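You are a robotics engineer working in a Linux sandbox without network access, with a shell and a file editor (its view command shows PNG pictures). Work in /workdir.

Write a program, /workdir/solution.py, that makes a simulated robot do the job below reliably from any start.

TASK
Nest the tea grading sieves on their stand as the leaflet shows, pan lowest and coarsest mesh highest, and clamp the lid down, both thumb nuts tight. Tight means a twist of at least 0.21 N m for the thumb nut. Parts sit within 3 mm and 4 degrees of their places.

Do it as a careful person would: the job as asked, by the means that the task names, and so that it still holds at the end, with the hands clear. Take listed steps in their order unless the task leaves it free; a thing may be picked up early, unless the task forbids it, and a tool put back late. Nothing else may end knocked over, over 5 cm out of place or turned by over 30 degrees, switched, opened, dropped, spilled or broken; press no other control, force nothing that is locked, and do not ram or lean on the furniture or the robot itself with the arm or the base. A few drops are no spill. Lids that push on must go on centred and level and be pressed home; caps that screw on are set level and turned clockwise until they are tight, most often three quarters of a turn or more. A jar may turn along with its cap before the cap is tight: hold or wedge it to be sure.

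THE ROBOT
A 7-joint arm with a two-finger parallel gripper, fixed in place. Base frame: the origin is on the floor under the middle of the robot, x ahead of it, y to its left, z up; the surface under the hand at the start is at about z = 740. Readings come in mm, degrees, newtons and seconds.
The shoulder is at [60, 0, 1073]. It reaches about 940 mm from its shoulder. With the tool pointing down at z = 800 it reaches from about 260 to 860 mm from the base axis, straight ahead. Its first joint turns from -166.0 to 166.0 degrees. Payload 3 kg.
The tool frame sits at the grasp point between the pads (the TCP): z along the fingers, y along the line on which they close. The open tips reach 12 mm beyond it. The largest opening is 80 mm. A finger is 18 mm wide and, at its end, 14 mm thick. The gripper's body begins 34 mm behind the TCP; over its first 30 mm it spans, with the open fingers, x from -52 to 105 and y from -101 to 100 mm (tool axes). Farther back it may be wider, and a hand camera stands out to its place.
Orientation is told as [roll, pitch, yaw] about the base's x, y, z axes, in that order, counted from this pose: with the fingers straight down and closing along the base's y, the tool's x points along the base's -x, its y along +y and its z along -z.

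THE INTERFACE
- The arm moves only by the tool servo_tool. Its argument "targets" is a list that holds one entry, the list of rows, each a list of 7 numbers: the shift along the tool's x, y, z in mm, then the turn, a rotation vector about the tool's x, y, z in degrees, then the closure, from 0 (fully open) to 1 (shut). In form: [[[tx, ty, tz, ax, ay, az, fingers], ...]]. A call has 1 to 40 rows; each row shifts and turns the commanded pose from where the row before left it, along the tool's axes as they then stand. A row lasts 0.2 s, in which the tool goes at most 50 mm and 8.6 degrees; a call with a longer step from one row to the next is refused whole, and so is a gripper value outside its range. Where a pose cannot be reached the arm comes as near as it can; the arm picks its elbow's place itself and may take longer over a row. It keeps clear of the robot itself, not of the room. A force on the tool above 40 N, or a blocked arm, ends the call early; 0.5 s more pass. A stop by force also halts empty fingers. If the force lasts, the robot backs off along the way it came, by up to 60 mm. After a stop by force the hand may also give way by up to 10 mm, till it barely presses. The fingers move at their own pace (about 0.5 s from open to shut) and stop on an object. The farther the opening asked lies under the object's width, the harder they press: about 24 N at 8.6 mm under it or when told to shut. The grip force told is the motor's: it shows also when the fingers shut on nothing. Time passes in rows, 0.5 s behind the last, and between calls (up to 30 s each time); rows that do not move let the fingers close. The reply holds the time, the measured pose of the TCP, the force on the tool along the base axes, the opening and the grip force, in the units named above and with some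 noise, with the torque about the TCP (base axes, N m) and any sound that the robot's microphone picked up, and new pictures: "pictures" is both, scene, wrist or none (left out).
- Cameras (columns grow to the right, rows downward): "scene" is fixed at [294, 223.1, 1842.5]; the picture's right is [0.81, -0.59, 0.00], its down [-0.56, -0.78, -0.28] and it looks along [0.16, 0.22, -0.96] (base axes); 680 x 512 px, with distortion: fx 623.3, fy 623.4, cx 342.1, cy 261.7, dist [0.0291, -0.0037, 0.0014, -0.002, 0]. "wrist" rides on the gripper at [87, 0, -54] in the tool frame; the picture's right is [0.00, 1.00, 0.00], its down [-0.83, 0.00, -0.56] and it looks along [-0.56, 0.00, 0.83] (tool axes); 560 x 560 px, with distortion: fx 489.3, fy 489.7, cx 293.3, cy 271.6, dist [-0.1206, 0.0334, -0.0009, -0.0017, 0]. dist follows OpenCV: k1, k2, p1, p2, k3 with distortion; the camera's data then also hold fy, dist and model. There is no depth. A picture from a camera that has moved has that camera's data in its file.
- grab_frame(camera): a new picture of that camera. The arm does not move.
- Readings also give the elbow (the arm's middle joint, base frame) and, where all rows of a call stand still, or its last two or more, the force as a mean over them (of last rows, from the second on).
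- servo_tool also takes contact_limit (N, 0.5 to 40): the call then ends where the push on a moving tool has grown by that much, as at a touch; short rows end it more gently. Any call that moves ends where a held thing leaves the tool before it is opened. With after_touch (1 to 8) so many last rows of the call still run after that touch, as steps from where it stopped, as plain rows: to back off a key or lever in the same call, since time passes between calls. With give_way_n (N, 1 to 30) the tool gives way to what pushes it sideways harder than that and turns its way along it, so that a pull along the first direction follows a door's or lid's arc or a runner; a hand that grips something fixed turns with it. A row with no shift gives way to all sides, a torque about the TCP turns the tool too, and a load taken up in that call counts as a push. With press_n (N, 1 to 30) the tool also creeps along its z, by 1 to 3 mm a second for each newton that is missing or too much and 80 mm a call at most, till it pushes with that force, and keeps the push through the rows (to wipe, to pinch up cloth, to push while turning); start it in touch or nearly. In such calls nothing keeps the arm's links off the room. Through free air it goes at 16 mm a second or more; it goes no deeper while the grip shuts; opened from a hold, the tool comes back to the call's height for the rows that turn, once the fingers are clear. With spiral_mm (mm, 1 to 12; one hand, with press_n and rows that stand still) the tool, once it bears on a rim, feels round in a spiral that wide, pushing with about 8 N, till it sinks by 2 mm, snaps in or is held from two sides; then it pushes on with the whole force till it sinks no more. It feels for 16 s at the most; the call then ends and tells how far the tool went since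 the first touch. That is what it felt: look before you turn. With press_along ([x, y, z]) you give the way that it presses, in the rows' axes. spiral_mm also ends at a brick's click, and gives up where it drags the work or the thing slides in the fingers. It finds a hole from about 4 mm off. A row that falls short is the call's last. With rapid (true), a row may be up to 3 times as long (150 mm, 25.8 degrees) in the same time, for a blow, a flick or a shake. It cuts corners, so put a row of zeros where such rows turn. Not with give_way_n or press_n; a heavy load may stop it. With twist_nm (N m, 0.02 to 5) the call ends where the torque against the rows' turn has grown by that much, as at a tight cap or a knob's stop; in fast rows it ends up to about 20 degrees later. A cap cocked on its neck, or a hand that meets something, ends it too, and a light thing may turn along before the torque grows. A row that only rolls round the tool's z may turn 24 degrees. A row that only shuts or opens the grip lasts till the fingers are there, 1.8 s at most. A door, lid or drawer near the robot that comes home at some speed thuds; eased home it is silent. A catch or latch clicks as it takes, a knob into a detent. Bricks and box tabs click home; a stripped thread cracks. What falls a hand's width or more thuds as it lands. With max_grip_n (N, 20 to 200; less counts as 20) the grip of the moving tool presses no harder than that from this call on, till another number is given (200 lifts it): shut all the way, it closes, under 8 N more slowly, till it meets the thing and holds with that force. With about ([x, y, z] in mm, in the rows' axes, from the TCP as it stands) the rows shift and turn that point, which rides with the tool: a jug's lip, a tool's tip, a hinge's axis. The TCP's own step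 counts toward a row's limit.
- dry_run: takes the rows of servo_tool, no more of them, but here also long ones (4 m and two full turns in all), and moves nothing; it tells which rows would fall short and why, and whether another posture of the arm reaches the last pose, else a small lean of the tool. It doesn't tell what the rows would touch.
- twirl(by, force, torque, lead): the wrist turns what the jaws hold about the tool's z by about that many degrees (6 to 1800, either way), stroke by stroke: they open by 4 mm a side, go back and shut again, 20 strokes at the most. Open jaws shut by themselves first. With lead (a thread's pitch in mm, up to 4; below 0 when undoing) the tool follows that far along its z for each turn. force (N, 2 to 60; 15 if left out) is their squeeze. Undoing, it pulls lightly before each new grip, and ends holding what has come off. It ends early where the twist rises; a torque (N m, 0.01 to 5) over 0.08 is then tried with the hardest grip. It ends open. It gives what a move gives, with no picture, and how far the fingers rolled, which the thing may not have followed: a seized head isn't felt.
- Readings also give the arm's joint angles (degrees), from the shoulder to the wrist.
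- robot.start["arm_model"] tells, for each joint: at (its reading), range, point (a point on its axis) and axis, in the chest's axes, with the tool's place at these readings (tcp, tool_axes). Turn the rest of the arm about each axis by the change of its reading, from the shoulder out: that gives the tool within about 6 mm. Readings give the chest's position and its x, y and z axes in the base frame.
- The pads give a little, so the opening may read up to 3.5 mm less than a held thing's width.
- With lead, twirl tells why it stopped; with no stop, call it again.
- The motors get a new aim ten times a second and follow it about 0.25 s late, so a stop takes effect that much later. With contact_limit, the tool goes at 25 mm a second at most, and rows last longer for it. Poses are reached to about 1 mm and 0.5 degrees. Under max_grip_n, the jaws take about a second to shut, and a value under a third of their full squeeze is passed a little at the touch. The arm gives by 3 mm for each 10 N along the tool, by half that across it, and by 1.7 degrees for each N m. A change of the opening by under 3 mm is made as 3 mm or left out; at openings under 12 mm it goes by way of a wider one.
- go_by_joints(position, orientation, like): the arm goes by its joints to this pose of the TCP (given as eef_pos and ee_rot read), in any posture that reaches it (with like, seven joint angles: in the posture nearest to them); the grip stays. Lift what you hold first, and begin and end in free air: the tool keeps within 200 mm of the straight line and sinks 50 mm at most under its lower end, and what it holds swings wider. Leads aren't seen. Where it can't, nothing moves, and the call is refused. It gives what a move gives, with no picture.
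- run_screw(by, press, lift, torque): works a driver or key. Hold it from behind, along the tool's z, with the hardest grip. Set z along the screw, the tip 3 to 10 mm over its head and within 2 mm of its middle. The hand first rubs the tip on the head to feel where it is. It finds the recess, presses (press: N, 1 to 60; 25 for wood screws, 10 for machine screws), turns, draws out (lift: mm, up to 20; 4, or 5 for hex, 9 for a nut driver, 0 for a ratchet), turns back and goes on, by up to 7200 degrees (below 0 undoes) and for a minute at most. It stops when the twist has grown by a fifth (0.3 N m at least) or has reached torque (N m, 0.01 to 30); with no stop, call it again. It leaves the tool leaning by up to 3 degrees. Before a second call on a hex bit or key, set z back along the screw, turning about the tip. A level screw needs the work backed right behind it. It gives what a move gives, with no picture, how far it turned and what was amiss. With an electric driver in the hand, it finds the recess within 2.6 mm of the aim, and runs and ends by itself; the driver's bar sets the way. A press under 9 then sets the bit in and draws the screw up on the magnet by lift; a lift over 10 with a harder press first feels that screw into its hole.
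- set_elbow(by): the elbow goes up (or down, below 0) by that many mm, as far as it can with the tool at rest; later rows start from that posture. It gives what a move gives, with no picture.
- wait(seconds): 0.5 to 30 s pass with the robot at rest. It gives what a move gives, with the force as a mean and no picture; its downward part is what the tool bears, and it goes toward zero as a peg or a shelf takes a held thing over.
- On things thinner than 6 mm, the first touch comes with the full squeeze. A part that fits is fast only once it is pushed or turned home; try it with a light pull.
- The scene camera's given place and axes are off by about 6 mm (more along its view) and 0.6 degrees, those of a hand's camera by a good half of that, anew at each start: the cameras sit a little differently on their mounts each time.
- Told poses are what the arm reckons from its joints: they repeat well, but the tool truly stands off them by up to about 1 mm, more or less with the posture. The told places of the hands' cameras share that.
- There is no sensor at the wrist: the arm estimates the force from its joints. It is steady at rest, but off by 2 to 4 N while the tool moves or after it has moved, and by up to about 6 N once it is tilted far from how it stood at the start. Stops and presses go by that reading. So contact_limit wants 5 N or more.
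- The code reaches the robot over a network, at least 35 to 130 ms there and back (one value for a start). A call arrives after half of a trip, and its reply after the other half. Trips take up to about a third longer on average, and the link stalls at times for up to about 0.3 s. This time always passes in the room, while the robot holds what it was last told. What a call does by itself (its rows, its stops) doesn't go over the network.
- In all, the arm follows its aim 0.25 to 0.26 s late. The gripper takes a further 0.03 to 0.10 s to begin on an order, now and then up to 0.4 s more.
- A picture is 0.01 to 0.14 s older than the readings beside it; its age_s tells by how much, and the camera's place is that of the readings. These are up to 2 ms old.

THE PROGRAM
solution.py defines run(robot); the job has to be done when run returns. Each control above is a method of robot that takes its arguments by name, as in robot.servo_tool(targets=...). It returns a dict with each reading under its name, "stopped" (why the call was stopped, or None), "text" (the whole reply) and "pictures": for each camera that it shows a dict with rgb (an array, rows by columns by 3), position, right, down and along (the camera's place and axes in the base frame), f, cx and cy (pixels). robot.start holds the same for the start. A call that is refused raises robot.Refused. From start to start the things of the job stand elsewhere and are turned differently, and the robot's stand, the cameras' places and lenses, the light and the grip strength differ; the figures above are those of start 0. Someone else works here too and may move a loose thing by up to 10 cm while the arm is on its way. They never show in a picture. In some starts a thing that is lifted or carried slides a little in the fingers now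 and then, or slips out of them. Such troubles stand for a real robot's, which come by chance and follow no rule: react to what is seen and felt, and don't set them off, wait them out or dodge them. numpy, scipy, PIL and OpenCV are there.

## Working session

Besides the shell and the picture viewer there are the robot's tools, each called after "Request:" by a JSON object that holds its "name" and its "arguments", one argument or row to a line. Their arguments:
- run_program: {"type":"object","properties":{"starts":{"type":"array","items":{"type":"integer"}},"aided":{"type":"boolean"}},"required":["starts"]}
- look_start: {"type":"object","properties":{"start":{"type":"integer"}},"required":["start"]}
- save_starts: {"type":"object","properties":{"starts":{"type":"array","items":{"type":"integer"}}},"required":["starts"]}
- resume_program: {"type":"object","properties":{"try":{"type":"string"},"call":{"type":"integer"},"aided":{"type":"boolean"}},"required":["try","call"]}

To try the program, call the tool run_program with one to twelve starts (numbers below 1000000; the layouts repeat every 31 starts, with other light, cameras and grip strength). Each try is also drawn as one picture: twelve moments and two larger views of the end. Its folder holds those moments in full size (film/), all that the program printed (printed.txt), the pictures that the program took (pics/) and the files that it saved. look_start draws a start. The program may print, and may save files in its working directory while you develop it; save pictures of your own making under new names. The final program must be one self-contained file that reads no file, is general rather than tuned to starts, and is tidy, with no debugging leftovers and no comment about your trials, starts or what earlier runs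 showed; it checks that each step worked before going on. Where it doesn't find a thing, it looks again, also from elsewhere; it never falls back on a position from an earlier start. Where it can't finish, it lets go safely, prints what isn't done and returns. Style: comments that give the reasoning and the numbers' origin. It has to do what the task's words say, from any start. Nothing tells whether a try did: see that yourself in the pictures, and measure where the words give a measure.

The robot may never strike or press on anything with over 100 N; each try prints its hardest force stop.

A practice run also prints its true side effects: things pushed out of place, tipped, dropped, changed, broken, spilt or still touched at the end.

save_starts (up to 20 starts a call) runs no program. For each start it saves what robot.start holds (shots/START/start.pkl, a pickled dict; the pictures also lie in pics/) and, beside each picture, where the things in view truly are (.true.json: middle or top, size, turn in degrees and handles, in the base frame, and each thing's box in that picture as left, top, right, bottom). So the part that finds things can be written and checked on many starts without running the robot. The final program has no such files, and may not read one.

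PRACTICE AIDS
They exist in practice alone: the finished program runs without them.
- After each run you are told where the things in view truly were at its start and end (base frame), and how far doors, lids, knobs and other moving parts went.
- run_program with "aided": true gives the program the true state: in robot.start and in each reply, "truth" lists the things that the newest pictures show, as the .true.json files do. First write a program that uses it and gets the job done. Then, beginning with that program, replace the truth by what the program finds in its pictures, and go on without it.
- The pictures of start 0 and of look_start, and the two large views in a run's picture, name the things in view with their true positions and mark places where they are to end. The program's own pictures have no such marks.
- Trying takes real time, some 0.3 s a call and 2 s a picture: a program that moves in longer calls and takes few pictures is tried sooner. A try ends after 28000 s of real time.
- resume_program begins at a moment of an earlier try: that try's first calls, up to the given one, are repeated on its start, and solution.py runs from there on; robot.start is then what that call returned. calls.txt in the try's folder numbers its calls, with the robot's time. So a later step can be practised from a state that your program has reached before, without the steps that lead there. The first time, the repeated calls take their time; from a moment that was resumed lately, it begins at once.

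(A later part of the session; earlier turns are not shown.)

View /workdir/v/sheet0.png

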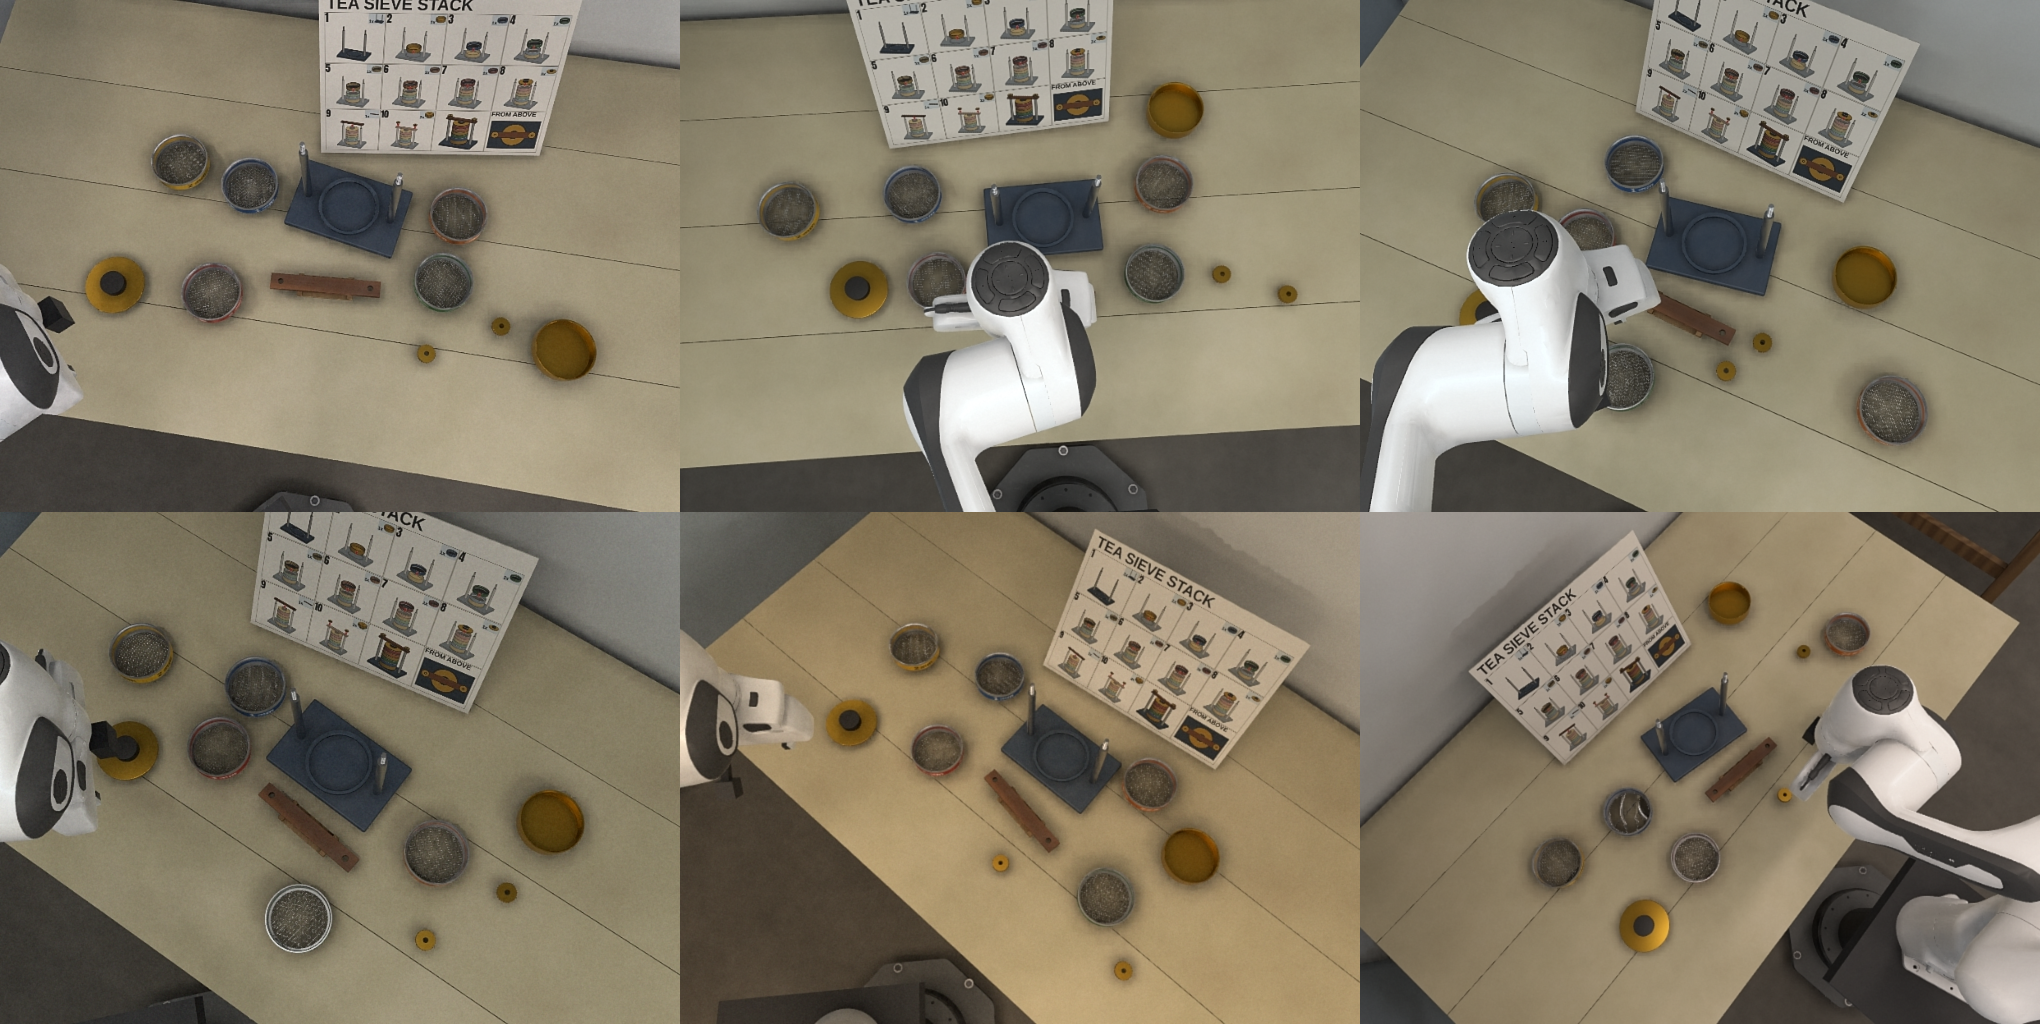

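View /workdir/v/sheet24.png

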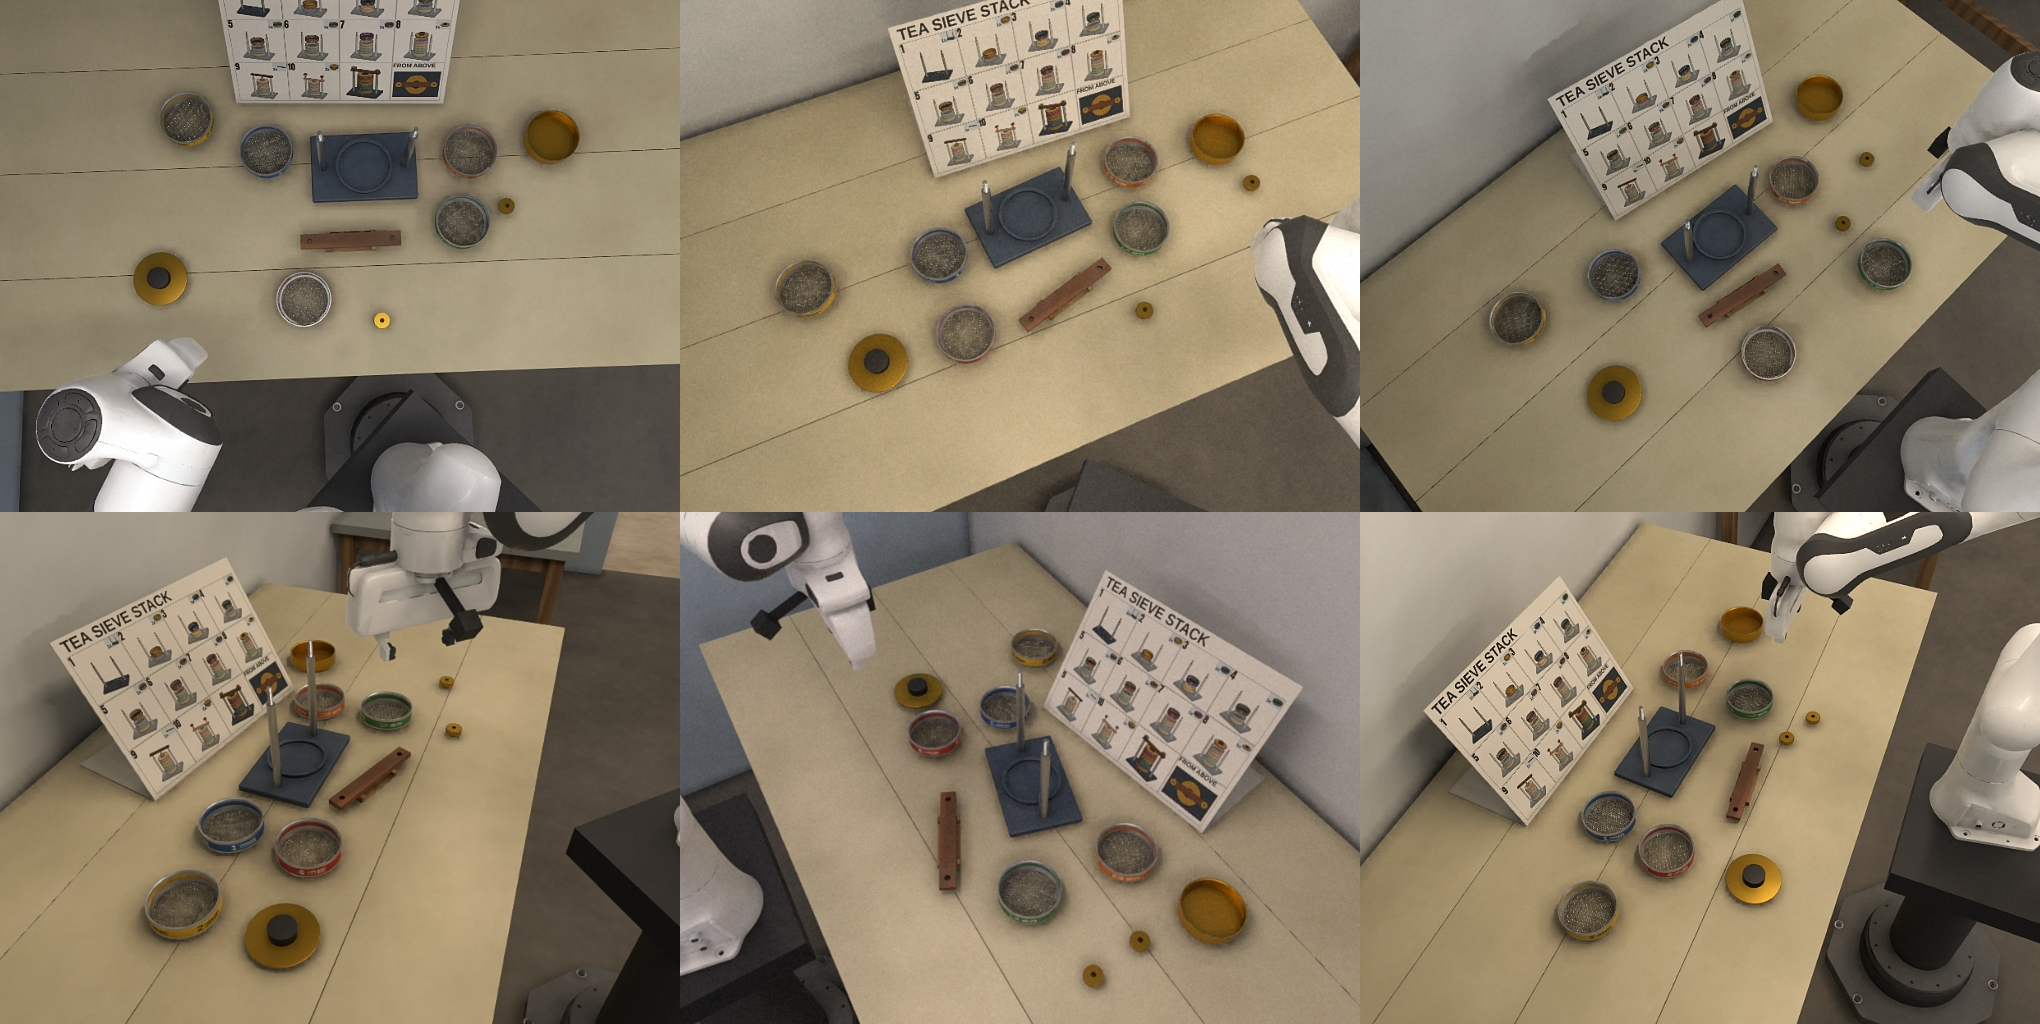

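```bash
cd /workdir; cat > lib0.py <<'E'
import numpy as np, cv2, pickle
from scipy.spatial.transform import Rotation as Rot
R0=np.diag([-1.,1.,-1.])
def rpy2R(r): return Rot.from_euler('xyz',r,degrees=True).as_matrix()@R0
def Rz(a): return Rot.from_euler('z',a,degrees=True).as_matrix()
def Ry(a): return Rot.from_euler('y',a,degrees=True).as_matrix()
def Rx(a): return Rot.from_euler('x',a,degrees=True).as_matrix()
def down(yaw,pitch=0): return Rz(yaw)@Ry(pitch)@R0
class Arm:
    def __init__(s,robot):
        s.r=robot; s.grip=0.; s.take(robot.start); s.n=0; s.log=[]
    def take(s,rep):
        s.rep=rep; s.p=np.array(rep['eef_pos'],float); s.R=rpy2R(rep['ee_rot']); return rep
    def rows(s,p,R,step=45,rstep=8,p0=None,Rs=None):
        p0=s.p if p0 is None else p0; Rs=s.R if Rs is None else Rs
        d=np.asarray(p,float)-p0; rv=Rot.from_matrix(Rs.T@R).as_rotvec(degrees=True)
        n=max(1,int(np.ceil(max(np.linalg.norm(d)/step,np.linalg.norm(rv)/rstep))))
        out=[];Rc=Rs.copy();dR=Rot.from_rotvec(rv/n,degrees=True).as_matrix()
        for i in range(n):
            out.append([*map(float,Rc.T@d/n),*map(float,rv/n),s.grip]);Rc=Rc@dR
        return out
    def move(s,p,R=None,step=45,rstep=8,still=0,**kw):
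        R=s.R if R is None else R
        rows=s.rows(p,R,step,rstep)+[[0,0,0,0,0,0,s.grip]]*still
        while len(rows)>40:
            s.take(s.r.servo_tool(targets=[rows[:40]]));rows=rows[40:]
        rep=s.take(s.r.servo_tool(targets=[rows],**kw))
        print('move',np.round(p,1),'got',s.p,rep['ee_rot'],rep['stopped'],'F',rep['wrist_force'],'M',rep['moment'],'w',rep['width'],rep['finger_force'])
        return rep
    def setgrip(s,g,n=3,**kw):
        s.grip=float(g)
        rep=s.take(s.r.servo_tool(targets=[[[0,0,0,0,0,0,s.grip]]*n],**kw))
        print('grip',g,'at',s.p,rep['ee_rot'],rep['stopped'],'F',rep['wrist_force'],'M',rep['moment'],'w',rep['width'],rep['finger_force'])
        return rep
    def look(s,target,dist,yaw,pitch=0,**kw):
        R=down(yaw,pitch); al=R@np.array([-0.5627,0,0.8267]); cam=np.asarray(target,float)-dist*al
        return s.move(cam-R@np.array([87,0,-54.]),R,still=2,**kw)
def thing(rep,name,k=0):
    return [t for t in rep['truth'] if t['name']==name][k]
E
cat > e1.py <<'E'
def run(robot):
    a=Arm(robot); print(type(robot.start['truth']), robot.start['truth'])
    T={}
    for t in robot.start['truth']: T[t['name']]=np.array(t['centre'])
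    S=T['sieve stand']
    a.move([500,40,1120],down(0))
    a.look([900,40,850],430,0,-15,pictures='both')
    print(a.rep['text'])
    a.look([900,130,850],300,0,-15,pictures='wrist')
    a.look([900,-50,850],300,0,-15,pictures='wrist')
    a.move([480,40,1120],down(0))
    a.look([S[0],S[1],850],380,0,-15,pictures='wrist')
    a.look([S[0],S[1]+80,940],190,0,-15,pictures='wrist')
    a.look([S[0],S[1],760],400,0,34,pictures='wrist')
    a.move([480,40,1050],down(0))
    a.look([545,54,758],220,0,0,pictures='wrist')
    a.move([480,40,1050],down(0))
    for n in ['red sieve','sieve lid']:
        p=T[n]
        a.move([p[0]-50,p[1],950],down(0))
        a.look(p,200,0,0,pictures='wrist')
        a.look(p,200,0,30,pictures='wrist')
        a.move([p[0]-50,p[1],950],down(0))
        a.look(p,240,0,-25,pictures='wrist')
        a.move([p[0]-50,p[1],950],down(0))
    a.move([450,0,1050],down(0))
    p=np.array([521,-388,748])
    a.move([p[0]-50,p[1],950],down(0))
    a.look(p,150,0,0,pictures='wrist')
    a.look(p,200,0,-25,pictures='wrist')
    a.move([p[0]-50,p[1],950],down(0))
    p=T['brass pan']
    a.look(p,260,-15,-15,pictures='both')
E
cat lib0.py e1.py > solution.py
```

```text
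(no output)
```

Request:
{"name": "run_program", "arguments": {
  "starts": [1],
  "aided": true
}}

```text
start 1: the program ran to its end; ended at 55 s after 29 calls; force stops 0; side effects: none; picture: runs/004_start1/film.png
truly, at the start (base frame, mm): sieve stand middle [687.0, 39.0, 849.0], turned -88.0 degrees; brass pan middle [882.0, -224.0, 756.0], turned -106.0 degrees; blue sieve middle [747.0, 276.0, 756.0], turned -110.0 degrees; green sieve middle [571.0, -153.0, 756.0], turned -88.0 degrees; yellow sieve middle [728.0, 501.0, 756.0], turned 173.0 degrees; orange sieve middle [737.0, -187.0, 756.0], turned -72.0 degrees; red sieve middle [580.0, 236.0, 756.0], turned -90.0 degrees; sieve lid middle [578.0, 378.0, 753.0], turned -160.0 degrees; clamp bar middle [545.0, 54.0, 758.0], turned -98.0 degrees; thumb nut middle [521.0, -388.0, 748.0], turned 171.0 degrees; thumb nut middle [564.0, -276.0, 748.0], turned 27.0 degrees; bar rest middle [545.0, 54.0, 746.0], turned -98.0 degrees
truly, at the end (base frame, mm): sieve stand middle [687.0, 39.0, 849.0], turned -88.0 degrees; brass pan middle [882.0, -224.0, 756.0], turned -106.0 degrees; blue sieve middle [747.0, 276.0, 756.0], turned -110.0 degrees; green sieve middle [571.0, -153.0, 756.0], turned -88.0 degrees; yellow sieve middle [728.0, 501.0, 756.0], turned 173.0 degrees; orange sieve middle [737.0, -187.0, 756.0], turned -72.0 degrees; red sieve middle [580.0, 236.0, 756.0], turned -90.0 degrees; sieve lid middle [578.0, 378.0, 753.0], turned -160.0 degrees; clamp bar middle [545.0, 54.0, 758.0], turned -98.0 degrees; thumb nut middle [561.0, -329.0, 748.0], turned 166.0 degrees; leaflet middle [956.0, 116.0, 873.0], turned -86.0 degrees; bar rest middle [545.0, 54.0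, 746.0], turned -98.0 degrees
54.  885.9] got [508.   54.8 886.3] [0.1, 0.3, -0.2] None F [-0.4, -1.6, -0.4] M [-0.04, 0.03, 0.03] w 80.0 0.1
move [ 480   40 1050] got [ 479.6   39.3 1050.5] [0.2, -0.2, 0.0] None F [-1.2, -1.1, -0.4] M [0.07, 0.02, -0.06] w 80.0 0.0
move [530. 236. 950.] got [529.5 236.2 948.5] [-0.1, 0.2, -0.1] None F [0.3, -1.6, -1.6] M [0.11, 0.0, 0.01] w 80.0 0.0
move [554.5 236.  867.3] got [555.1 236.1 867.6] [-0.1, 0.0, 0.4] None F [1.5, -2.2, 0.0] M [0.23, 0.15, 0.0] w 80.0 0.1
move [613.6 236.  865.2] got [613.2 235.4 865.1] [0.2, 29.9, -0.1] None F [-1.6, -2.5, 0.6] M [0.3, 0.06, -0.05] w 80.0 0.1
move [530. 236. 950.] got [530.8 236.7 950.3] [0.0, 0.2, -0.1] None F [-1.9, -1.3, 0.1] M [0.03, -0.17, -0.1] w 80.0 0.1
move [475.4 236.  866.6] got [474.8 235.5 866.3] [-0.4, -25.0, 0.4] None F [-2.4, -3.3, -1.7] M [0.25, -0.21, 0.29] w 80.0 0.0
move [530. 236. 950.] got [529.7 235.7 950.2] [0.3, 0.2, 0.0] None F [-0.8, -3.1, -1.7] M [0.2, -0.11, -0.03] w 80.0 0.2
move [528. 378. 950.] got [528.6 377.7 949.6] [-0.1, -0.3, -0.2] None F [-2.2, -4.0, 0.1] M [0.22, -0.2, 0.07] w 80.0 0.0
move [552.5 378.  864.3] got [552.4 378.3 864.6] [-0.1, -0.1, 0.3] None F [-0.8, -2.5, -1.1] M [0.22, 0.01, -0.01] w 80.0 0.0
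move [611.6 378.  862.2] got [611.3 377.3 861.5] [0.4, 30.0, 0.0] None F [-2.8, -0.7, -0.2] M [0.07, -0.08, -0.13] w 80.0 0.0
move [528. 378. 950.] got [528.  378.6 950.9] [-0.2, 0.0, 0.0] None F [-1.3, -1.6, 0.0] M [0.2, -0.14, -0.11] w 80.0 0.0
move [473.4 378.  863.6] got [473.6 378.1 863.6] [0.3, -24.5, -0.2] None F [0.6, -2.3, -1.9] M [0.26, 0.18, 0.19] w 80.0 0.0
move [528. 378. 950.] got [527.3 378.6 950. ] [-0.2, -0.4, 0.2] None F [-0.1, -2.6, -1.0] M [0.14, 0.07, -0.15] w 80.0 0.2
move [ 450    0 1050] got [4.4960e+02 4.0000e-01 1.0505e+03] [0.1, 0.1, -0.1] None F [-0.9, -1.3, -0.5] M [0.17, 0.06, 0.01] w 80.0 0.1
move [ 471 -388  950] got [ 471.3 -388.2  951.7] [-0.3, -0.1, 0.1] None F [-0.9, -1.1, -0.3] M [-0.02, -0.01, -0.04] w 80.0 0.1
move [ 523.6 -388.   818. ] got [ 523.3 -388.8  818.4] [-0.1, 0.1, 0.1] None F [-0.8, -1.3, -1.9] M [-0.02, 0.1, -0.03] w 80.0 0.0
move [ 450.8 -388.   838.1] got [ 450.3 -388.   837.7] [0.2, -25.0, -0.2] None F [-0.9, -2.7, -1.2] M [0.12, -0.11, 0.12] w 80.0 0.1
move [ 471 -388  950] got [ 471.2 -388.4  950.6] [0.0, 0.0, -0.2] None F [-0.7, -1.1, 0.2] M [-0.03, 0.01, -0.08] w 80.0 0.1
move [ 786.4 -198.4  896.1] got [ 786.7 -197.3  896. ] [0.0, -15.0, -14.9] None F [-0.6, -0.8, -1.2] M [-0.07, 0.07, 0.0] w 80.0 0.0
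```

```bash
cd /workdir; ls runs/004_start1 runs/004_start1/pics; head -30 runs/004_start1/printed.txt | cut -c1-400; cat runs/004_start1/calls.txt | head; cat > sheet.py <<'E'
import sys
from PIL import Image
def sheet(files,out,cols=3,scale=1):
    ims=[Image.open(f).convert('RGB') for f in files]
    w=max(i.width for i in ims);h=max(i.height for i in ims)
    rows=(len(ims)+cols-1)//cols
    im=Image.new('RGB',(w*min(cols,len(ims)),h*rows))
    for k,i in enumerate(ims): im.paste(i,(w*(k%cols),h*(k//cols)))
    if scale!=1: im=im.resize((int(im.width*scale),int(im.height*scale)),Image.LANCZOS)
    im.save(out)
if __name__=='__main__':
    sheet(sys.argv[4:],sys.argv[1],int(sys.argv[2]),float(sys.argv[3]))
E
python3 sheet.py v/a.png 3 1.1 $(ls runs/004_start1/pics/*wrist.png | head -6);python3 sheet.py v/b.png 3 1.1 $(ls runs/004_start1/pics/*wrist.png | tail -n +7 | head -9)
```

```text
runs/004_start1:
calls.txt
film
film.png
pics
printed.txt
solution.py

runs/004_start1/pics:
000_scene.json
000_scene.png
000_wrist.json
000_wrist.png
002_scene.json
002_scene.png
002_wrist.json
002_wrist.png
003_wrist.json
003_wrist.png
004_wrist.json
004_wrist.png
007_wrist.json
007_wrist.png
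008_wrist.json
008_wrist.png
009_wrist.json
009_wrist.png
012_wrist.json
012_wrist.png
016_wrist.json
016_wrist.png
017_wrist.json
017_wrist.png
020_wrist.json
020_wrist.png
024_wrist.json
024_wrist.png
025_wrist.json
025_wrist.png
028_wrist.json
028_wrist.png
033_wrist.json
033_wrist.png
035_wrist.json
035_wrist.png
037_scene.json
037_scene.png
037_wrist.json
037_wrist.png
<class 'list'> [{'name': 'sieve stand', 'centre': [687.0, 39.0, 849.0], 'size': [210.0, 136.0, 219.0], 'yaw': -88.0, 'tilt': 0, 'foot_top_z': [740.0, 959.0]}, {'name': 'brass pan', 'centre': [882.0, -224.0, 756.0], 'size': [104.0, 104.0, 32.0], 'yaw': -106.0, 'tilt': 0, 'foot_top_z': [740.0, 772.0]}, {'name': 'blue sieve', 'centre': [747.0, 276.0, 756.0], 'size': [104.0, 104.0, 32.0], 'yaw': -110.
move [ 500   40 1120] got [ 499.9   39.3 1120. ] [0.1, -0.1, 0.1] None F [-0.7, -2.2, -1.0] M [0.27, 0.12, -0.13] w 80.0 0.1
move [ 672.3   40.  1101.1] got [ 672.6   40.4 1100.5] [-0.1, -14.9, 0.2] None F [-3.2, -1.3, -1.4] M [0.14, -0.25, -0.05] w 80.0 0.1
time: 3.0
eef_pos: [672.6, 40.4, 1100.5]
ee_rot: [-0.1, -14.9, 0.2]
wrist_force: [-3.2, -1.3, -1.4]
mean force: [-1.9, -1.8, -1.9]
moment: [0.14, -0.25, -0.05]
width: 80.0
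finger_force: 0.1
joint angles: [9.1, 2.8, -5.2, 115.1, -1.2, 47.3, 4.5]
elbow: [157.1, 8.1, 1384.9]
joints allow a turn about the tool's z of: [110.0, -210.0]
chest position: [0.0, -0.2, 1073.0]
chest axes: [[1.0, 0.0, 0.0], [0.0, 1.0, 0.0], [0.0, 0.0, 1.0]]
move [ 770.8  130.  1016.2] got [ 771.   129.7 1016.2] [-0.2, -15.0, -0.4] None F [-0.9, -2.7, -0.1] M [0.28, 0.04, 0.05] w 80.0 0.1
move [ 770.8  -50.  1016.2] got [ 771.6  -50.1 1015.7] [0.2, -15.0, 0.4] None F [0.4, -0.3, 0.3] M [-0.07, 0.09, 0.14] w 80.0 0.1
move [ 480   40 1120] got [ 479.8   40.8 1119.1] [-0.1, -0.1, -0.1] None F [0.3, -3.8, -1.1] M [0.31, 0.04, -0.11] w 80.0 0.1
move [ 497.2   39.  1068.5] got [ 497.6   39.8 1069.3] [0.2, -14.7, -0.1] None F [-0.8, -2.2, -0.7] M [0.11, -0.02, 0.05] w 80.0 0.0
move [ 641.1  119.  1034.4] got [ 640.8  118.6 1034.8] [0.1, -15.0, -0.2] None F [-0.6, -3.1, -1.6] M [0.26, -0.02, 0.01] w 80.0 0.1
move [ 727.2   39.  1066.6] got [ 718.3   47.  1065.1] [0.1, 28.9, 0.3] None F [-0.9, -1.6, -0.8] M [0.16, 0.02, -0.11] w 80.0 0.1
move [ 480   40 1050] got [ 479.7   40.3 1048.6] [-0.3, -0.2, -0.1] None F [0.3, -0.9, -1.3] M [-0.03, -0.05, -0.04] w 80.0 0.1
move [508.2  54.  885.9] got [508.   54.8 886.3] [0.1, 0.3, -0.2] None F [-0.4, -1.6, -0.4] M [-0.04, 0.03, 0.03] w 80.0 0.1
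move [ 480   40 1050] got [ 479.6   39.3 1050.5] [0.2, -0.2, 0.0] None F [-1.2, -1.1, -0.4] M [0.07, 0.02, -0.06] w 80.0 0.0
move [530. 236. 950.] got [529.5 236.2 948.5] [-0.1, 0.2, -0.1] None F [0.3, -1.6, -1.6] M [0.11, 0.0, 0.01] w 80.0 0.0
move [554.5 236.  867.3] got [555.1 236.1 867.6] [-0.1, 0.0, 0.4] None F [1.5, -2.2, 0.0] M [0.23, 0.15, 0.0] w 80.0 0.1
move [613.6 236.  865.2] got [613.2 235.4 865.1] [0.2, 29.9, -0.1] None F [-1.6, -2.5, 0.6] M [0.3, 0.06, -0.05] w 80.0 0.1
move [530. 236. 950.] got [530.8 236.7 950.3] [0.0, 0.2, -0.1] None F [-1.9, -1.3, 0.1] M [0.03, -0.17, -0.1] w 80.0 0.1
move [475.4 236.  866.6] got [474.8 235.5 866.3] [-0.4, -25.0, 0.4] None F [-2.4, -3.3, -1.7] M [0.25, -0.21, 0.29] w 80.0 0.0
1 1.2 s servo_tool
2 3.0 s servo_tool
3 4.8 s servo_tool
4 6.6 s servo_tool
5 8.9 s servo_tool
6 10.3 s servo_tool
7 12.1 s servo_tool
8 14.3 s servo_tool
9 16.5 s servo_tool
10 18.3 s servo_tool
```

View /workdir/v/a.png

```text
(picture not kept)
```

View /workdir/v/b.png

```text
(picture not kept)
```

```bash
cd /workdir; cat > camlib.py <<'E'
import json, numpy as np, cv2
from PIL import Image
class Cam:
    def __init__(s,d,rgb=None):
        s.p=np.array(d['position'],float); M=np.array([d['right'],d['down'],d['along']],float)
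        u,_,vt=np.linalg.svd(M); s.M=u@vt
        s.K=np.array([[d['f'],0,d['cx']],[0,d['fy'],d['cy']],[0,0,1.]]); s.D=np.array(d['dist'],float); s.rgb=rgb
    def proj(s,P):
        P=np.atleast_2d(np.asarray(P,float)); Q=(P-s.p)@s.M.T
        return cv2.projectPoints(Q,np.zeros(3),np.zeros(3),s.K,s.D)[0].reshape(-1,2)
    def ray(s,uv):
        uv=np.atleast_2d(np.asarray(uv,float)); n=cv2.undistortPointsIter(uv.reshape(-1,1,2),s.K,s.D,None,None,(3,40,1e-8)).reshape(-1,2)
        d=np.c_[n,np.ones(len(n))]@s.M; return d/np.linalg.norm(d,axis=1)[:,None]
    def hit(s,uv,z):
        d=s.ray(uv); return s.p+d*((z-s.p[2])/d[:,2])[:,None]
    def ortho(s,c,z,half,res):
        g=np.arange(-half,half+1e-6,res); X,Y=np.meshgrid(g,-g)
        uv=s.proj(np.c_[c[0]+X.ravel(),c[1]+Y.ravel(),np.full(X.size,z)]).reshape(*X.shape,2).astype(np.float32)
        return cv2.remap(s.rgb,uv[...,0],uv[...,1],cv2.INTER_CUBIC)
def load(path):
    path=path.replace('.png','')
    return Cam(json.load(open(path+'.json')),np.array(Image.open(path+'.png').convert('RGB')))
def circ(c,r,z,n=90):
    a=np.linspace(0,2*np.pi,n,endpoint=False); return np.c_[c[0]+r*np.cos(a),c[1]+r*np.sin(a),np.full(n,z)]
def crop(cam,box,k,curves=()):
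    x0,y0,x1,y1=box; im=cv2.resize(cam.rgb[y0:y1,x0:x1],None,fx=k,fy=k,interpolation=cv2.INTER_CUBIC)
    for P,col in curves:
        for u in cam.proj(P): cv2.circle(im,(int(round((u[0]-x0+.5)*k-.5)),int(round((u[1]-y0+.5)*k-.5))),1,col,-1)
    return im
E
python3 - <<'E'
from camlib import *
d='runs/004_start1/pics/'
def up(n,box,k):
    c=load(d+n); im=crop(c,box,k); return im
a=up('020_wrist',(170,160,420,360),4); b=up('016_wrist',(140,130,440,400),3); c=up('035_wrist',(360,200,560,400),4); e=up('037_wrist',(150,150,450,400),3)
W=np.zeros((1620,1900,3),np.uint8)
W[:800,:1000]=a; W[:810,1000:1900]=b; W[820:1620,:800]=c; W[820:1570,1000:1900]=e
Image.fromarray(W).save('v/a.png')
E
```

```text
(no output)
```

View /workdir/v/a.png

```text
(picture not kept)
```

```bash
cd /workdir; python3 - <<'E'
from camlib import *
np.set_printoptions(precision=1,suppress=True)
d='runs/004_start1/pics/'
def P(x,y,box,k,off=(0,0)): return ((x-off[0]+.5)/k-.5+box[0],(y-off[1]+.5)/k-.5+box[1])
c=load(d+'020_wrist'); b=(170,160)
# rim extremes on z=772
for nm,(x,y) in dict(left=(52,535),right=(944,530),near=(495,330),far=(500,748)).items(): print(nm,c.hit(P(x,y,b,4),772)[0])
# heights on the near wall
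x0=c.hit(P(495,330,b,4),772)[0][0]
for nm,y in dict(bandtop=286,bandbot=157,wallbot=133,skirt=112).items():
    r=c.ray(P(495,y,b,4))[0]; print(nm,(c.p+r*(x0-c.p[0])/r[0]), c.hit(P(495,y,b,4),740)[0])
x1=c.hit(P(500,748,b,4),772)[0][0]-2.5
for nm,y in dict(bev=722,bandtop=697,bandbot=644,step=600,mesh=580).items():
    r=c.ray(P(495,y,b,4))[0]; print(nm,(c.p+r*(x1-c.p[0])/r[0]))
c=load(d+'017_wrist'); 
im=c.ortho((580,236),772,60,0.2)
c2=load(d+'025_wrist'); im2=c2.ortho((578,378),767,60,0.2)
Image.fromarray(np.hstack([im,im2])).save('v/a.png')
c=load(d+'009_wrist'); im=c.ortho((687,39),756,120,0.4); c=load(d+'012_wrist'); im2=c.ortho((545,54),763,120,0.4)
Image.fromarray(np.hstack([im,im2])).save('v/b.png')
E
```

```text
left [572.1 185.2 772. ]
right [569.9 287.7 772. ]
near [529.9 236.  772. ]
far [635.7 237.3 772. ]
bandtop [529.9 236.  766.8] [567.4 236.1 740. ]
bandbot [529.9 236.  750.7] [543. 236. 740.]
wallbot [529.9 236.  747.5] [538.9 236.  740. ]
skirt [529.9 235.9 744.7] [535.4 236.  740. ]
bev [633.2 236.5 769. ]
bandtop [633.2 236.5 765.2]
bandbot [633.2 236.5 756.8]
step [633.2 236.4 749.6]
mesh [633.2 236.4 746.3]
```

View /workdir/v/a.png

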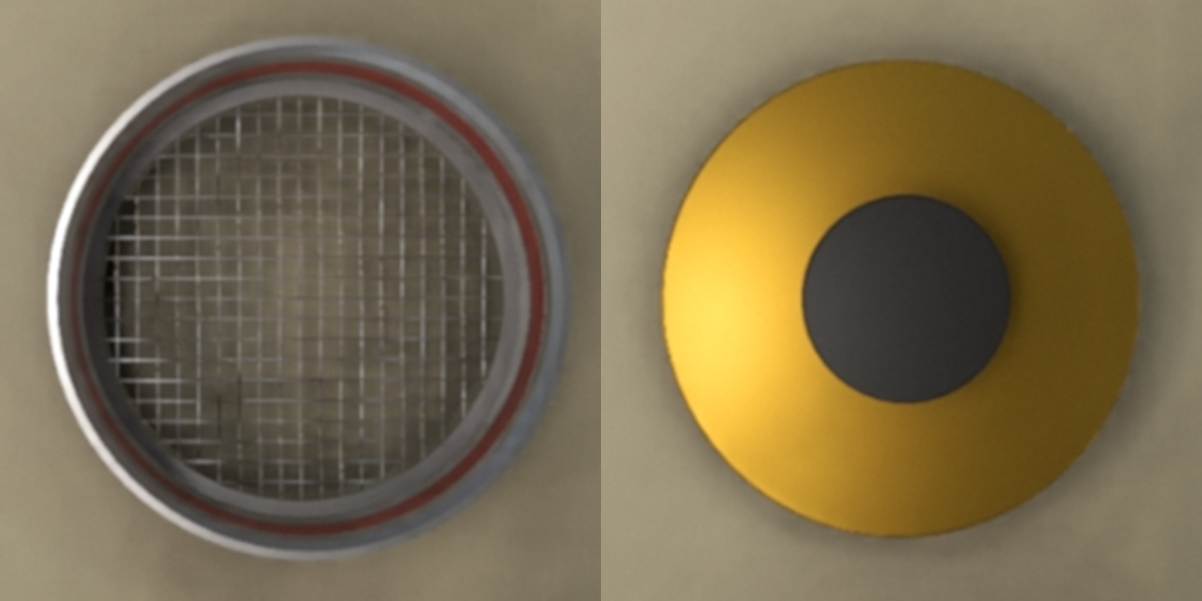

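View /workdir/v/b.png

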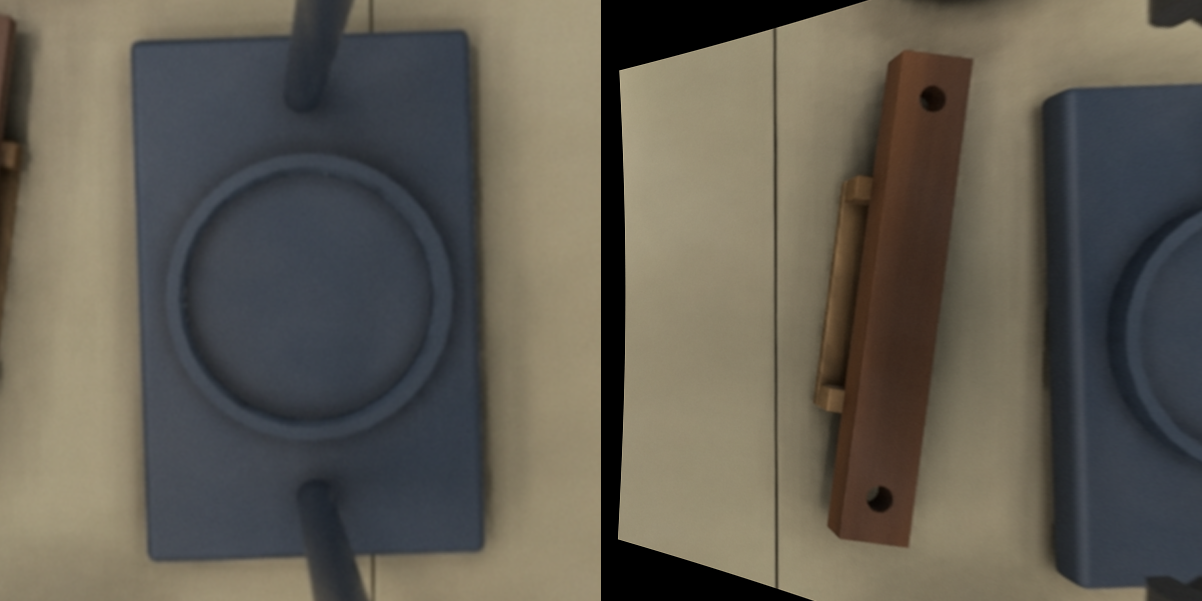

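```bash
cd /workdir; cat > e2.py <<'E'
def truth(a,name,cam='scene'):
    r=a.r.grab_frame(camera=cam)
    l=[t for t in r['truth'] if t['name']==name]
    print('  truth',[(t['name'],t['centre'],t['tilt'],t['yaw']) for t in l])
    return l
def fine(a,p,R,n=3,**kw):
    for i in range(n):
        a.move(p,R,still=1,**kw)
        if np.linalg.norm(a.p-p)<0.3: break
def run(robot):
    a=Arm(robot)
    T={t['name']:t for t in robot.start['truth']}
    print([ (t['name'],t['centre']) for t in T.values()])
    S=np.array(T['sieve stand']['centre']); sy=T['sieve stand']['yaw']+90
    n=np.array([np.cos(np.radians(sy)),np.sin(np.radians(sy)),0])
    a.move([450,-200,1050],down(0))
    # low side views of the pan and of the stand
    P=np.array(T['brass pan']['centre'])
    a.look(P,230,-20,-42,pictures='wrist')
    a.move([450,-200,1050],down(0))
    top=752
    for name in ['brass pan','blue sieve']:
        P=np.array(T[name]['centre']); az=np.degrees(np.arctan2(P[1],P[0]-60)); u=np.array([np.cos(np.radians(az)),np.sin(np.radians(az)),0])
        g=P-50.5*u; R=down(az+90); a.grip=0.7
        a.move([g[0],g[1],1050],R)
        fine(a,np.array([g[0],g[1],800]),R)
        a.move([g[0],g[1],765],R,step=10,still=1,pictures='wrist')
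        a.setgrip(1,pictures='wrist'); 
        a.move([g[0],g[1],800],R,step=10,still=2,pictures='both'); print([t for t in a.rep['truth'] if t['name']==name])
        a.move([g[0],g[1],1030],R)
        q=S-50.5*n; R=down(sy+90)
        a.move([q[0],q[1],1030],R,pictures='wrist')
        a.move([q[0],q[1],top+25+25],R,step=20)
        fine(a,np.array([q[0],q[1],top+25+12]),R)
        truth(a,name,'wrist')
        for k in range(9):
            a.move([q[0],q[1],top+25+10-2*k],R,still=2)
            if a.rep['wrist_force'][2]>5: break
        truth(a,name,'wrist')
        a.setgrip(.7); truth(a,name,'wrist')
        a.move([q[0],q[1],1030],R,step=30,pictures='both'); print([t for t in a.rep['truth'] if t['name']==name])
        top+=26
E
cat lib0.py e2.py > solution.py
```

```text
(no output)
```

Request:
{"name": "run_program", "arguments": {
  "starts": [9],
  "aided": true
}}

```text
start 9: the program ran to its end; ended at 68 s after 51 calls; force stops 0; side effects: none; picture: runs/005_start9/film.png
truly, at the start (base frame, mm): sieve stand middle [659.0, 113.0, 849.0], turned -90.0 degrees; brass pan middle [701.0, -235.0, 756.0], turned -90.0 degrees; blue sieve middle [698.0, 290.0, 756.0], turned -90.0 degrees; green sieve middle [497.0, -97.0, 756.0], turned -64.0 degrees; yellow sieve middle [788.0, 448.0, 756.0], turned -136.0 degrees; orange sieve middle [699.0, -81.0, 756.0], turned -85.0 degrees; red sieve middle [572.0, 315.0, 756.0], turned -94.0 degrees; sieve lid middle [436.0, 393.0, 753.0], turned 176.0 degrees; clamp bar middle [528.0, 103.0, 758.0], turned -101.0 degrees; thumb nut middle [575.0, -258.0, 748.0], turned 31.0 degrees; thumb nut middle [769.0, -352.0, 748.0], turned -101.0 degrees; bar rest middle [528.0, 103.0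, 746.0], turned -101.0 degrees
truly, at the end (base frame, mm): sieve stand middle [659.0, 113.0, 849.0], turned -90.0 degrees; brass pan middle [659.0, 112.0, 772.0], turned -71.0 degrees; blue sieve middle [659.0, 112.0, 796.0], turned -117.0 degrees; green sieve middle [497.0, -97.0, 756.0], turned -64.0 degrees; yellow sieve middle [788.0, 448.0, 756.0], turned -136.0 degrees; orange sieve middle [699.0, -81.0, 756.0], turned -85.0 degrees; red sieve middle [572.0, 315.0, 756.0], turned -94.0 degrees; sieve lid middle [436.0, 393.0, 753.0], turned 176.0 degrees; clamp bar middle [528.0, 103.0, 758.0], turned -101.0 degrees; thumb nut middle [575.0, -258.0, 748.0], turned 31.0 degrees; thumb nut middle [769.0, -352.0, 748.0], turned -101.0 degrees; bar rest middle [528.0, 103.0, 746.0], turned -101.0 degrees; leaflet middle [870.0, -37.0, 873.0], turned -90.0 degrees
M [-0.07, 0.18, -0.18] w 2.8 30.3
move [652.  269.1 800. ] got [652.  269.4 799.9] [0.0, 0.0, 114.4] None F [0.2, -0.2, -4.1] M [0.12, 0.0, -0.13] w 2.8 30.4
[{'name': 'blue sieve', 'centre': [698.0, 289.0, 791.0], 'size': [104.0, 104.0, 32.0], 'yaw': -92.0, 'tilt': 0, 'foot_top_z': [775.0, 808.0]}]
move [ 652.   269.1 1030. ] got [ 652.5  270.3 1030.5] [0.0, 0.0, 114.7] None F [-0.6, -1.8, -2.0] M [-0.03, -0.05, -0.03] w 2.8 30.0
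move [ 608.5  113.  1030. ] got [ 607.8  112.8 1030. ] [0.0, 0.0, 89.8] None F [0.9, 3.4, -2.5] M [-0.43, 0.26, -0.12] w 2.8 29.6
move [608.5 113.  828. ] got [609.6 112.5 827.4] [0.0, 0.0, 89.9] None F [-0.8, 1.0, -1.4] M [-0.19, 0.1, -0.21] w 2.8 29.3
move [608.5 113.  815. ] got [607.9 112.7 814.5] [0.1, 0.0, 90.0] None F [0.2, 0.1, -0.4] M [-0.11, 0.08, -0.2] w 2.8 30.3
move [608.5 113.  815. ] got [608.9 112.8 815.2] [0.1, 0.0, 90.0] None F [-0.2, 0.3, -1.7] M [-0.14, 0.05, -0.18] w 2.8 30.0
move [608.5 113.  815. ] got [609.  113.7 814.6] [0.1, 0.0, 90.0] None F [0.0, -0.4, -1.1] M [-0.08, 0.12, -0.14] w 2.8 29.6
  truth [('blue sieve', [658.0, 112.0, 806.0], 1, -116.0)]
move [608.5 113.  813. ] got [607.8 112.7 813.5] [-0.4, 0.0, 90.5] None F [-0.2, 0.9, -1.0] M [-0.16, 0.11, -0.15] w 2.8 29.8
move [608.5 113.  811. ] got [608.8 112.8 811. ] [0.3, 0.0, 89.6] None F [-1.5, 0.5, -0.5] M [-0.09, -0.03, -0.12] w 2.8 30.4
move [608.5 113.  809. ] got [607.8 112.8 809.3] [-0.1, 0.0, 90.1] None F [-1.5, 0.2, -1.1] M [-0.06, 0.0, -0.06] w 2.8 30.4
move [608.5 113.  807. ] got [608.5 113.4 806.5] [-0.1, 0.0, 90.1] None F [-1.4, 0.8, -1.0] M [-0.13, 0.02, -0.05] w 2.8 29.9
move [608.5 113.  805. ] got [608.7 113.3 805.2] [-0.1, 0.0, 90.1] None F [-1.5, 0.7, -1.1] M [-0.12, 0.01, -0.07] w 2.8 29.6
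move [608.5 113.  803. ] got [609.4 112.8 804.3] [-0.2, -0.1, 89.7] None F [-0.8, 2.3, 0.6] M [-0.26, -0.21, 0.05] w 2.8 29.7
move [608.5 113.  801. ] got [609.4 112.8 804.2] [-0.2, 0.1, 90.1] None F [-1.7, 1.2, 7.5] M [-0.09, -0.21, -0.02] w 2.8 29.7
  truth [('blue sieve', [659.0, 112.0, 796.0], 0, -117.0)]
grip 0.7 at [609.2 112.7 804.3] [-0.3, 0.1, 90.0] None F [-1.1, 2.1, -1.0] M [-0.32, 0.02, 0.01] w 23.7 0.1
  truth [('blue sieve', [659.0, 112.0, 796.0], 0, -117.0)]
move [ 608.5  113.  1030. ] got [ 609.2  113.3 1025.5] [0.5, 0.1, 89.9] None F [-1.3, 0.3, 0.3] M [0.0, 0.04, -0.17] w 23.7 0.0
[{'name': 'blue sieve', 'centre': [659.0, 112.0, 796.0], 'size': [104.0, 104.0, 32.0], 'yaw': -117.0, 'tilt': 0, 'foot_top_z': [780.0, 812.0]}]
```

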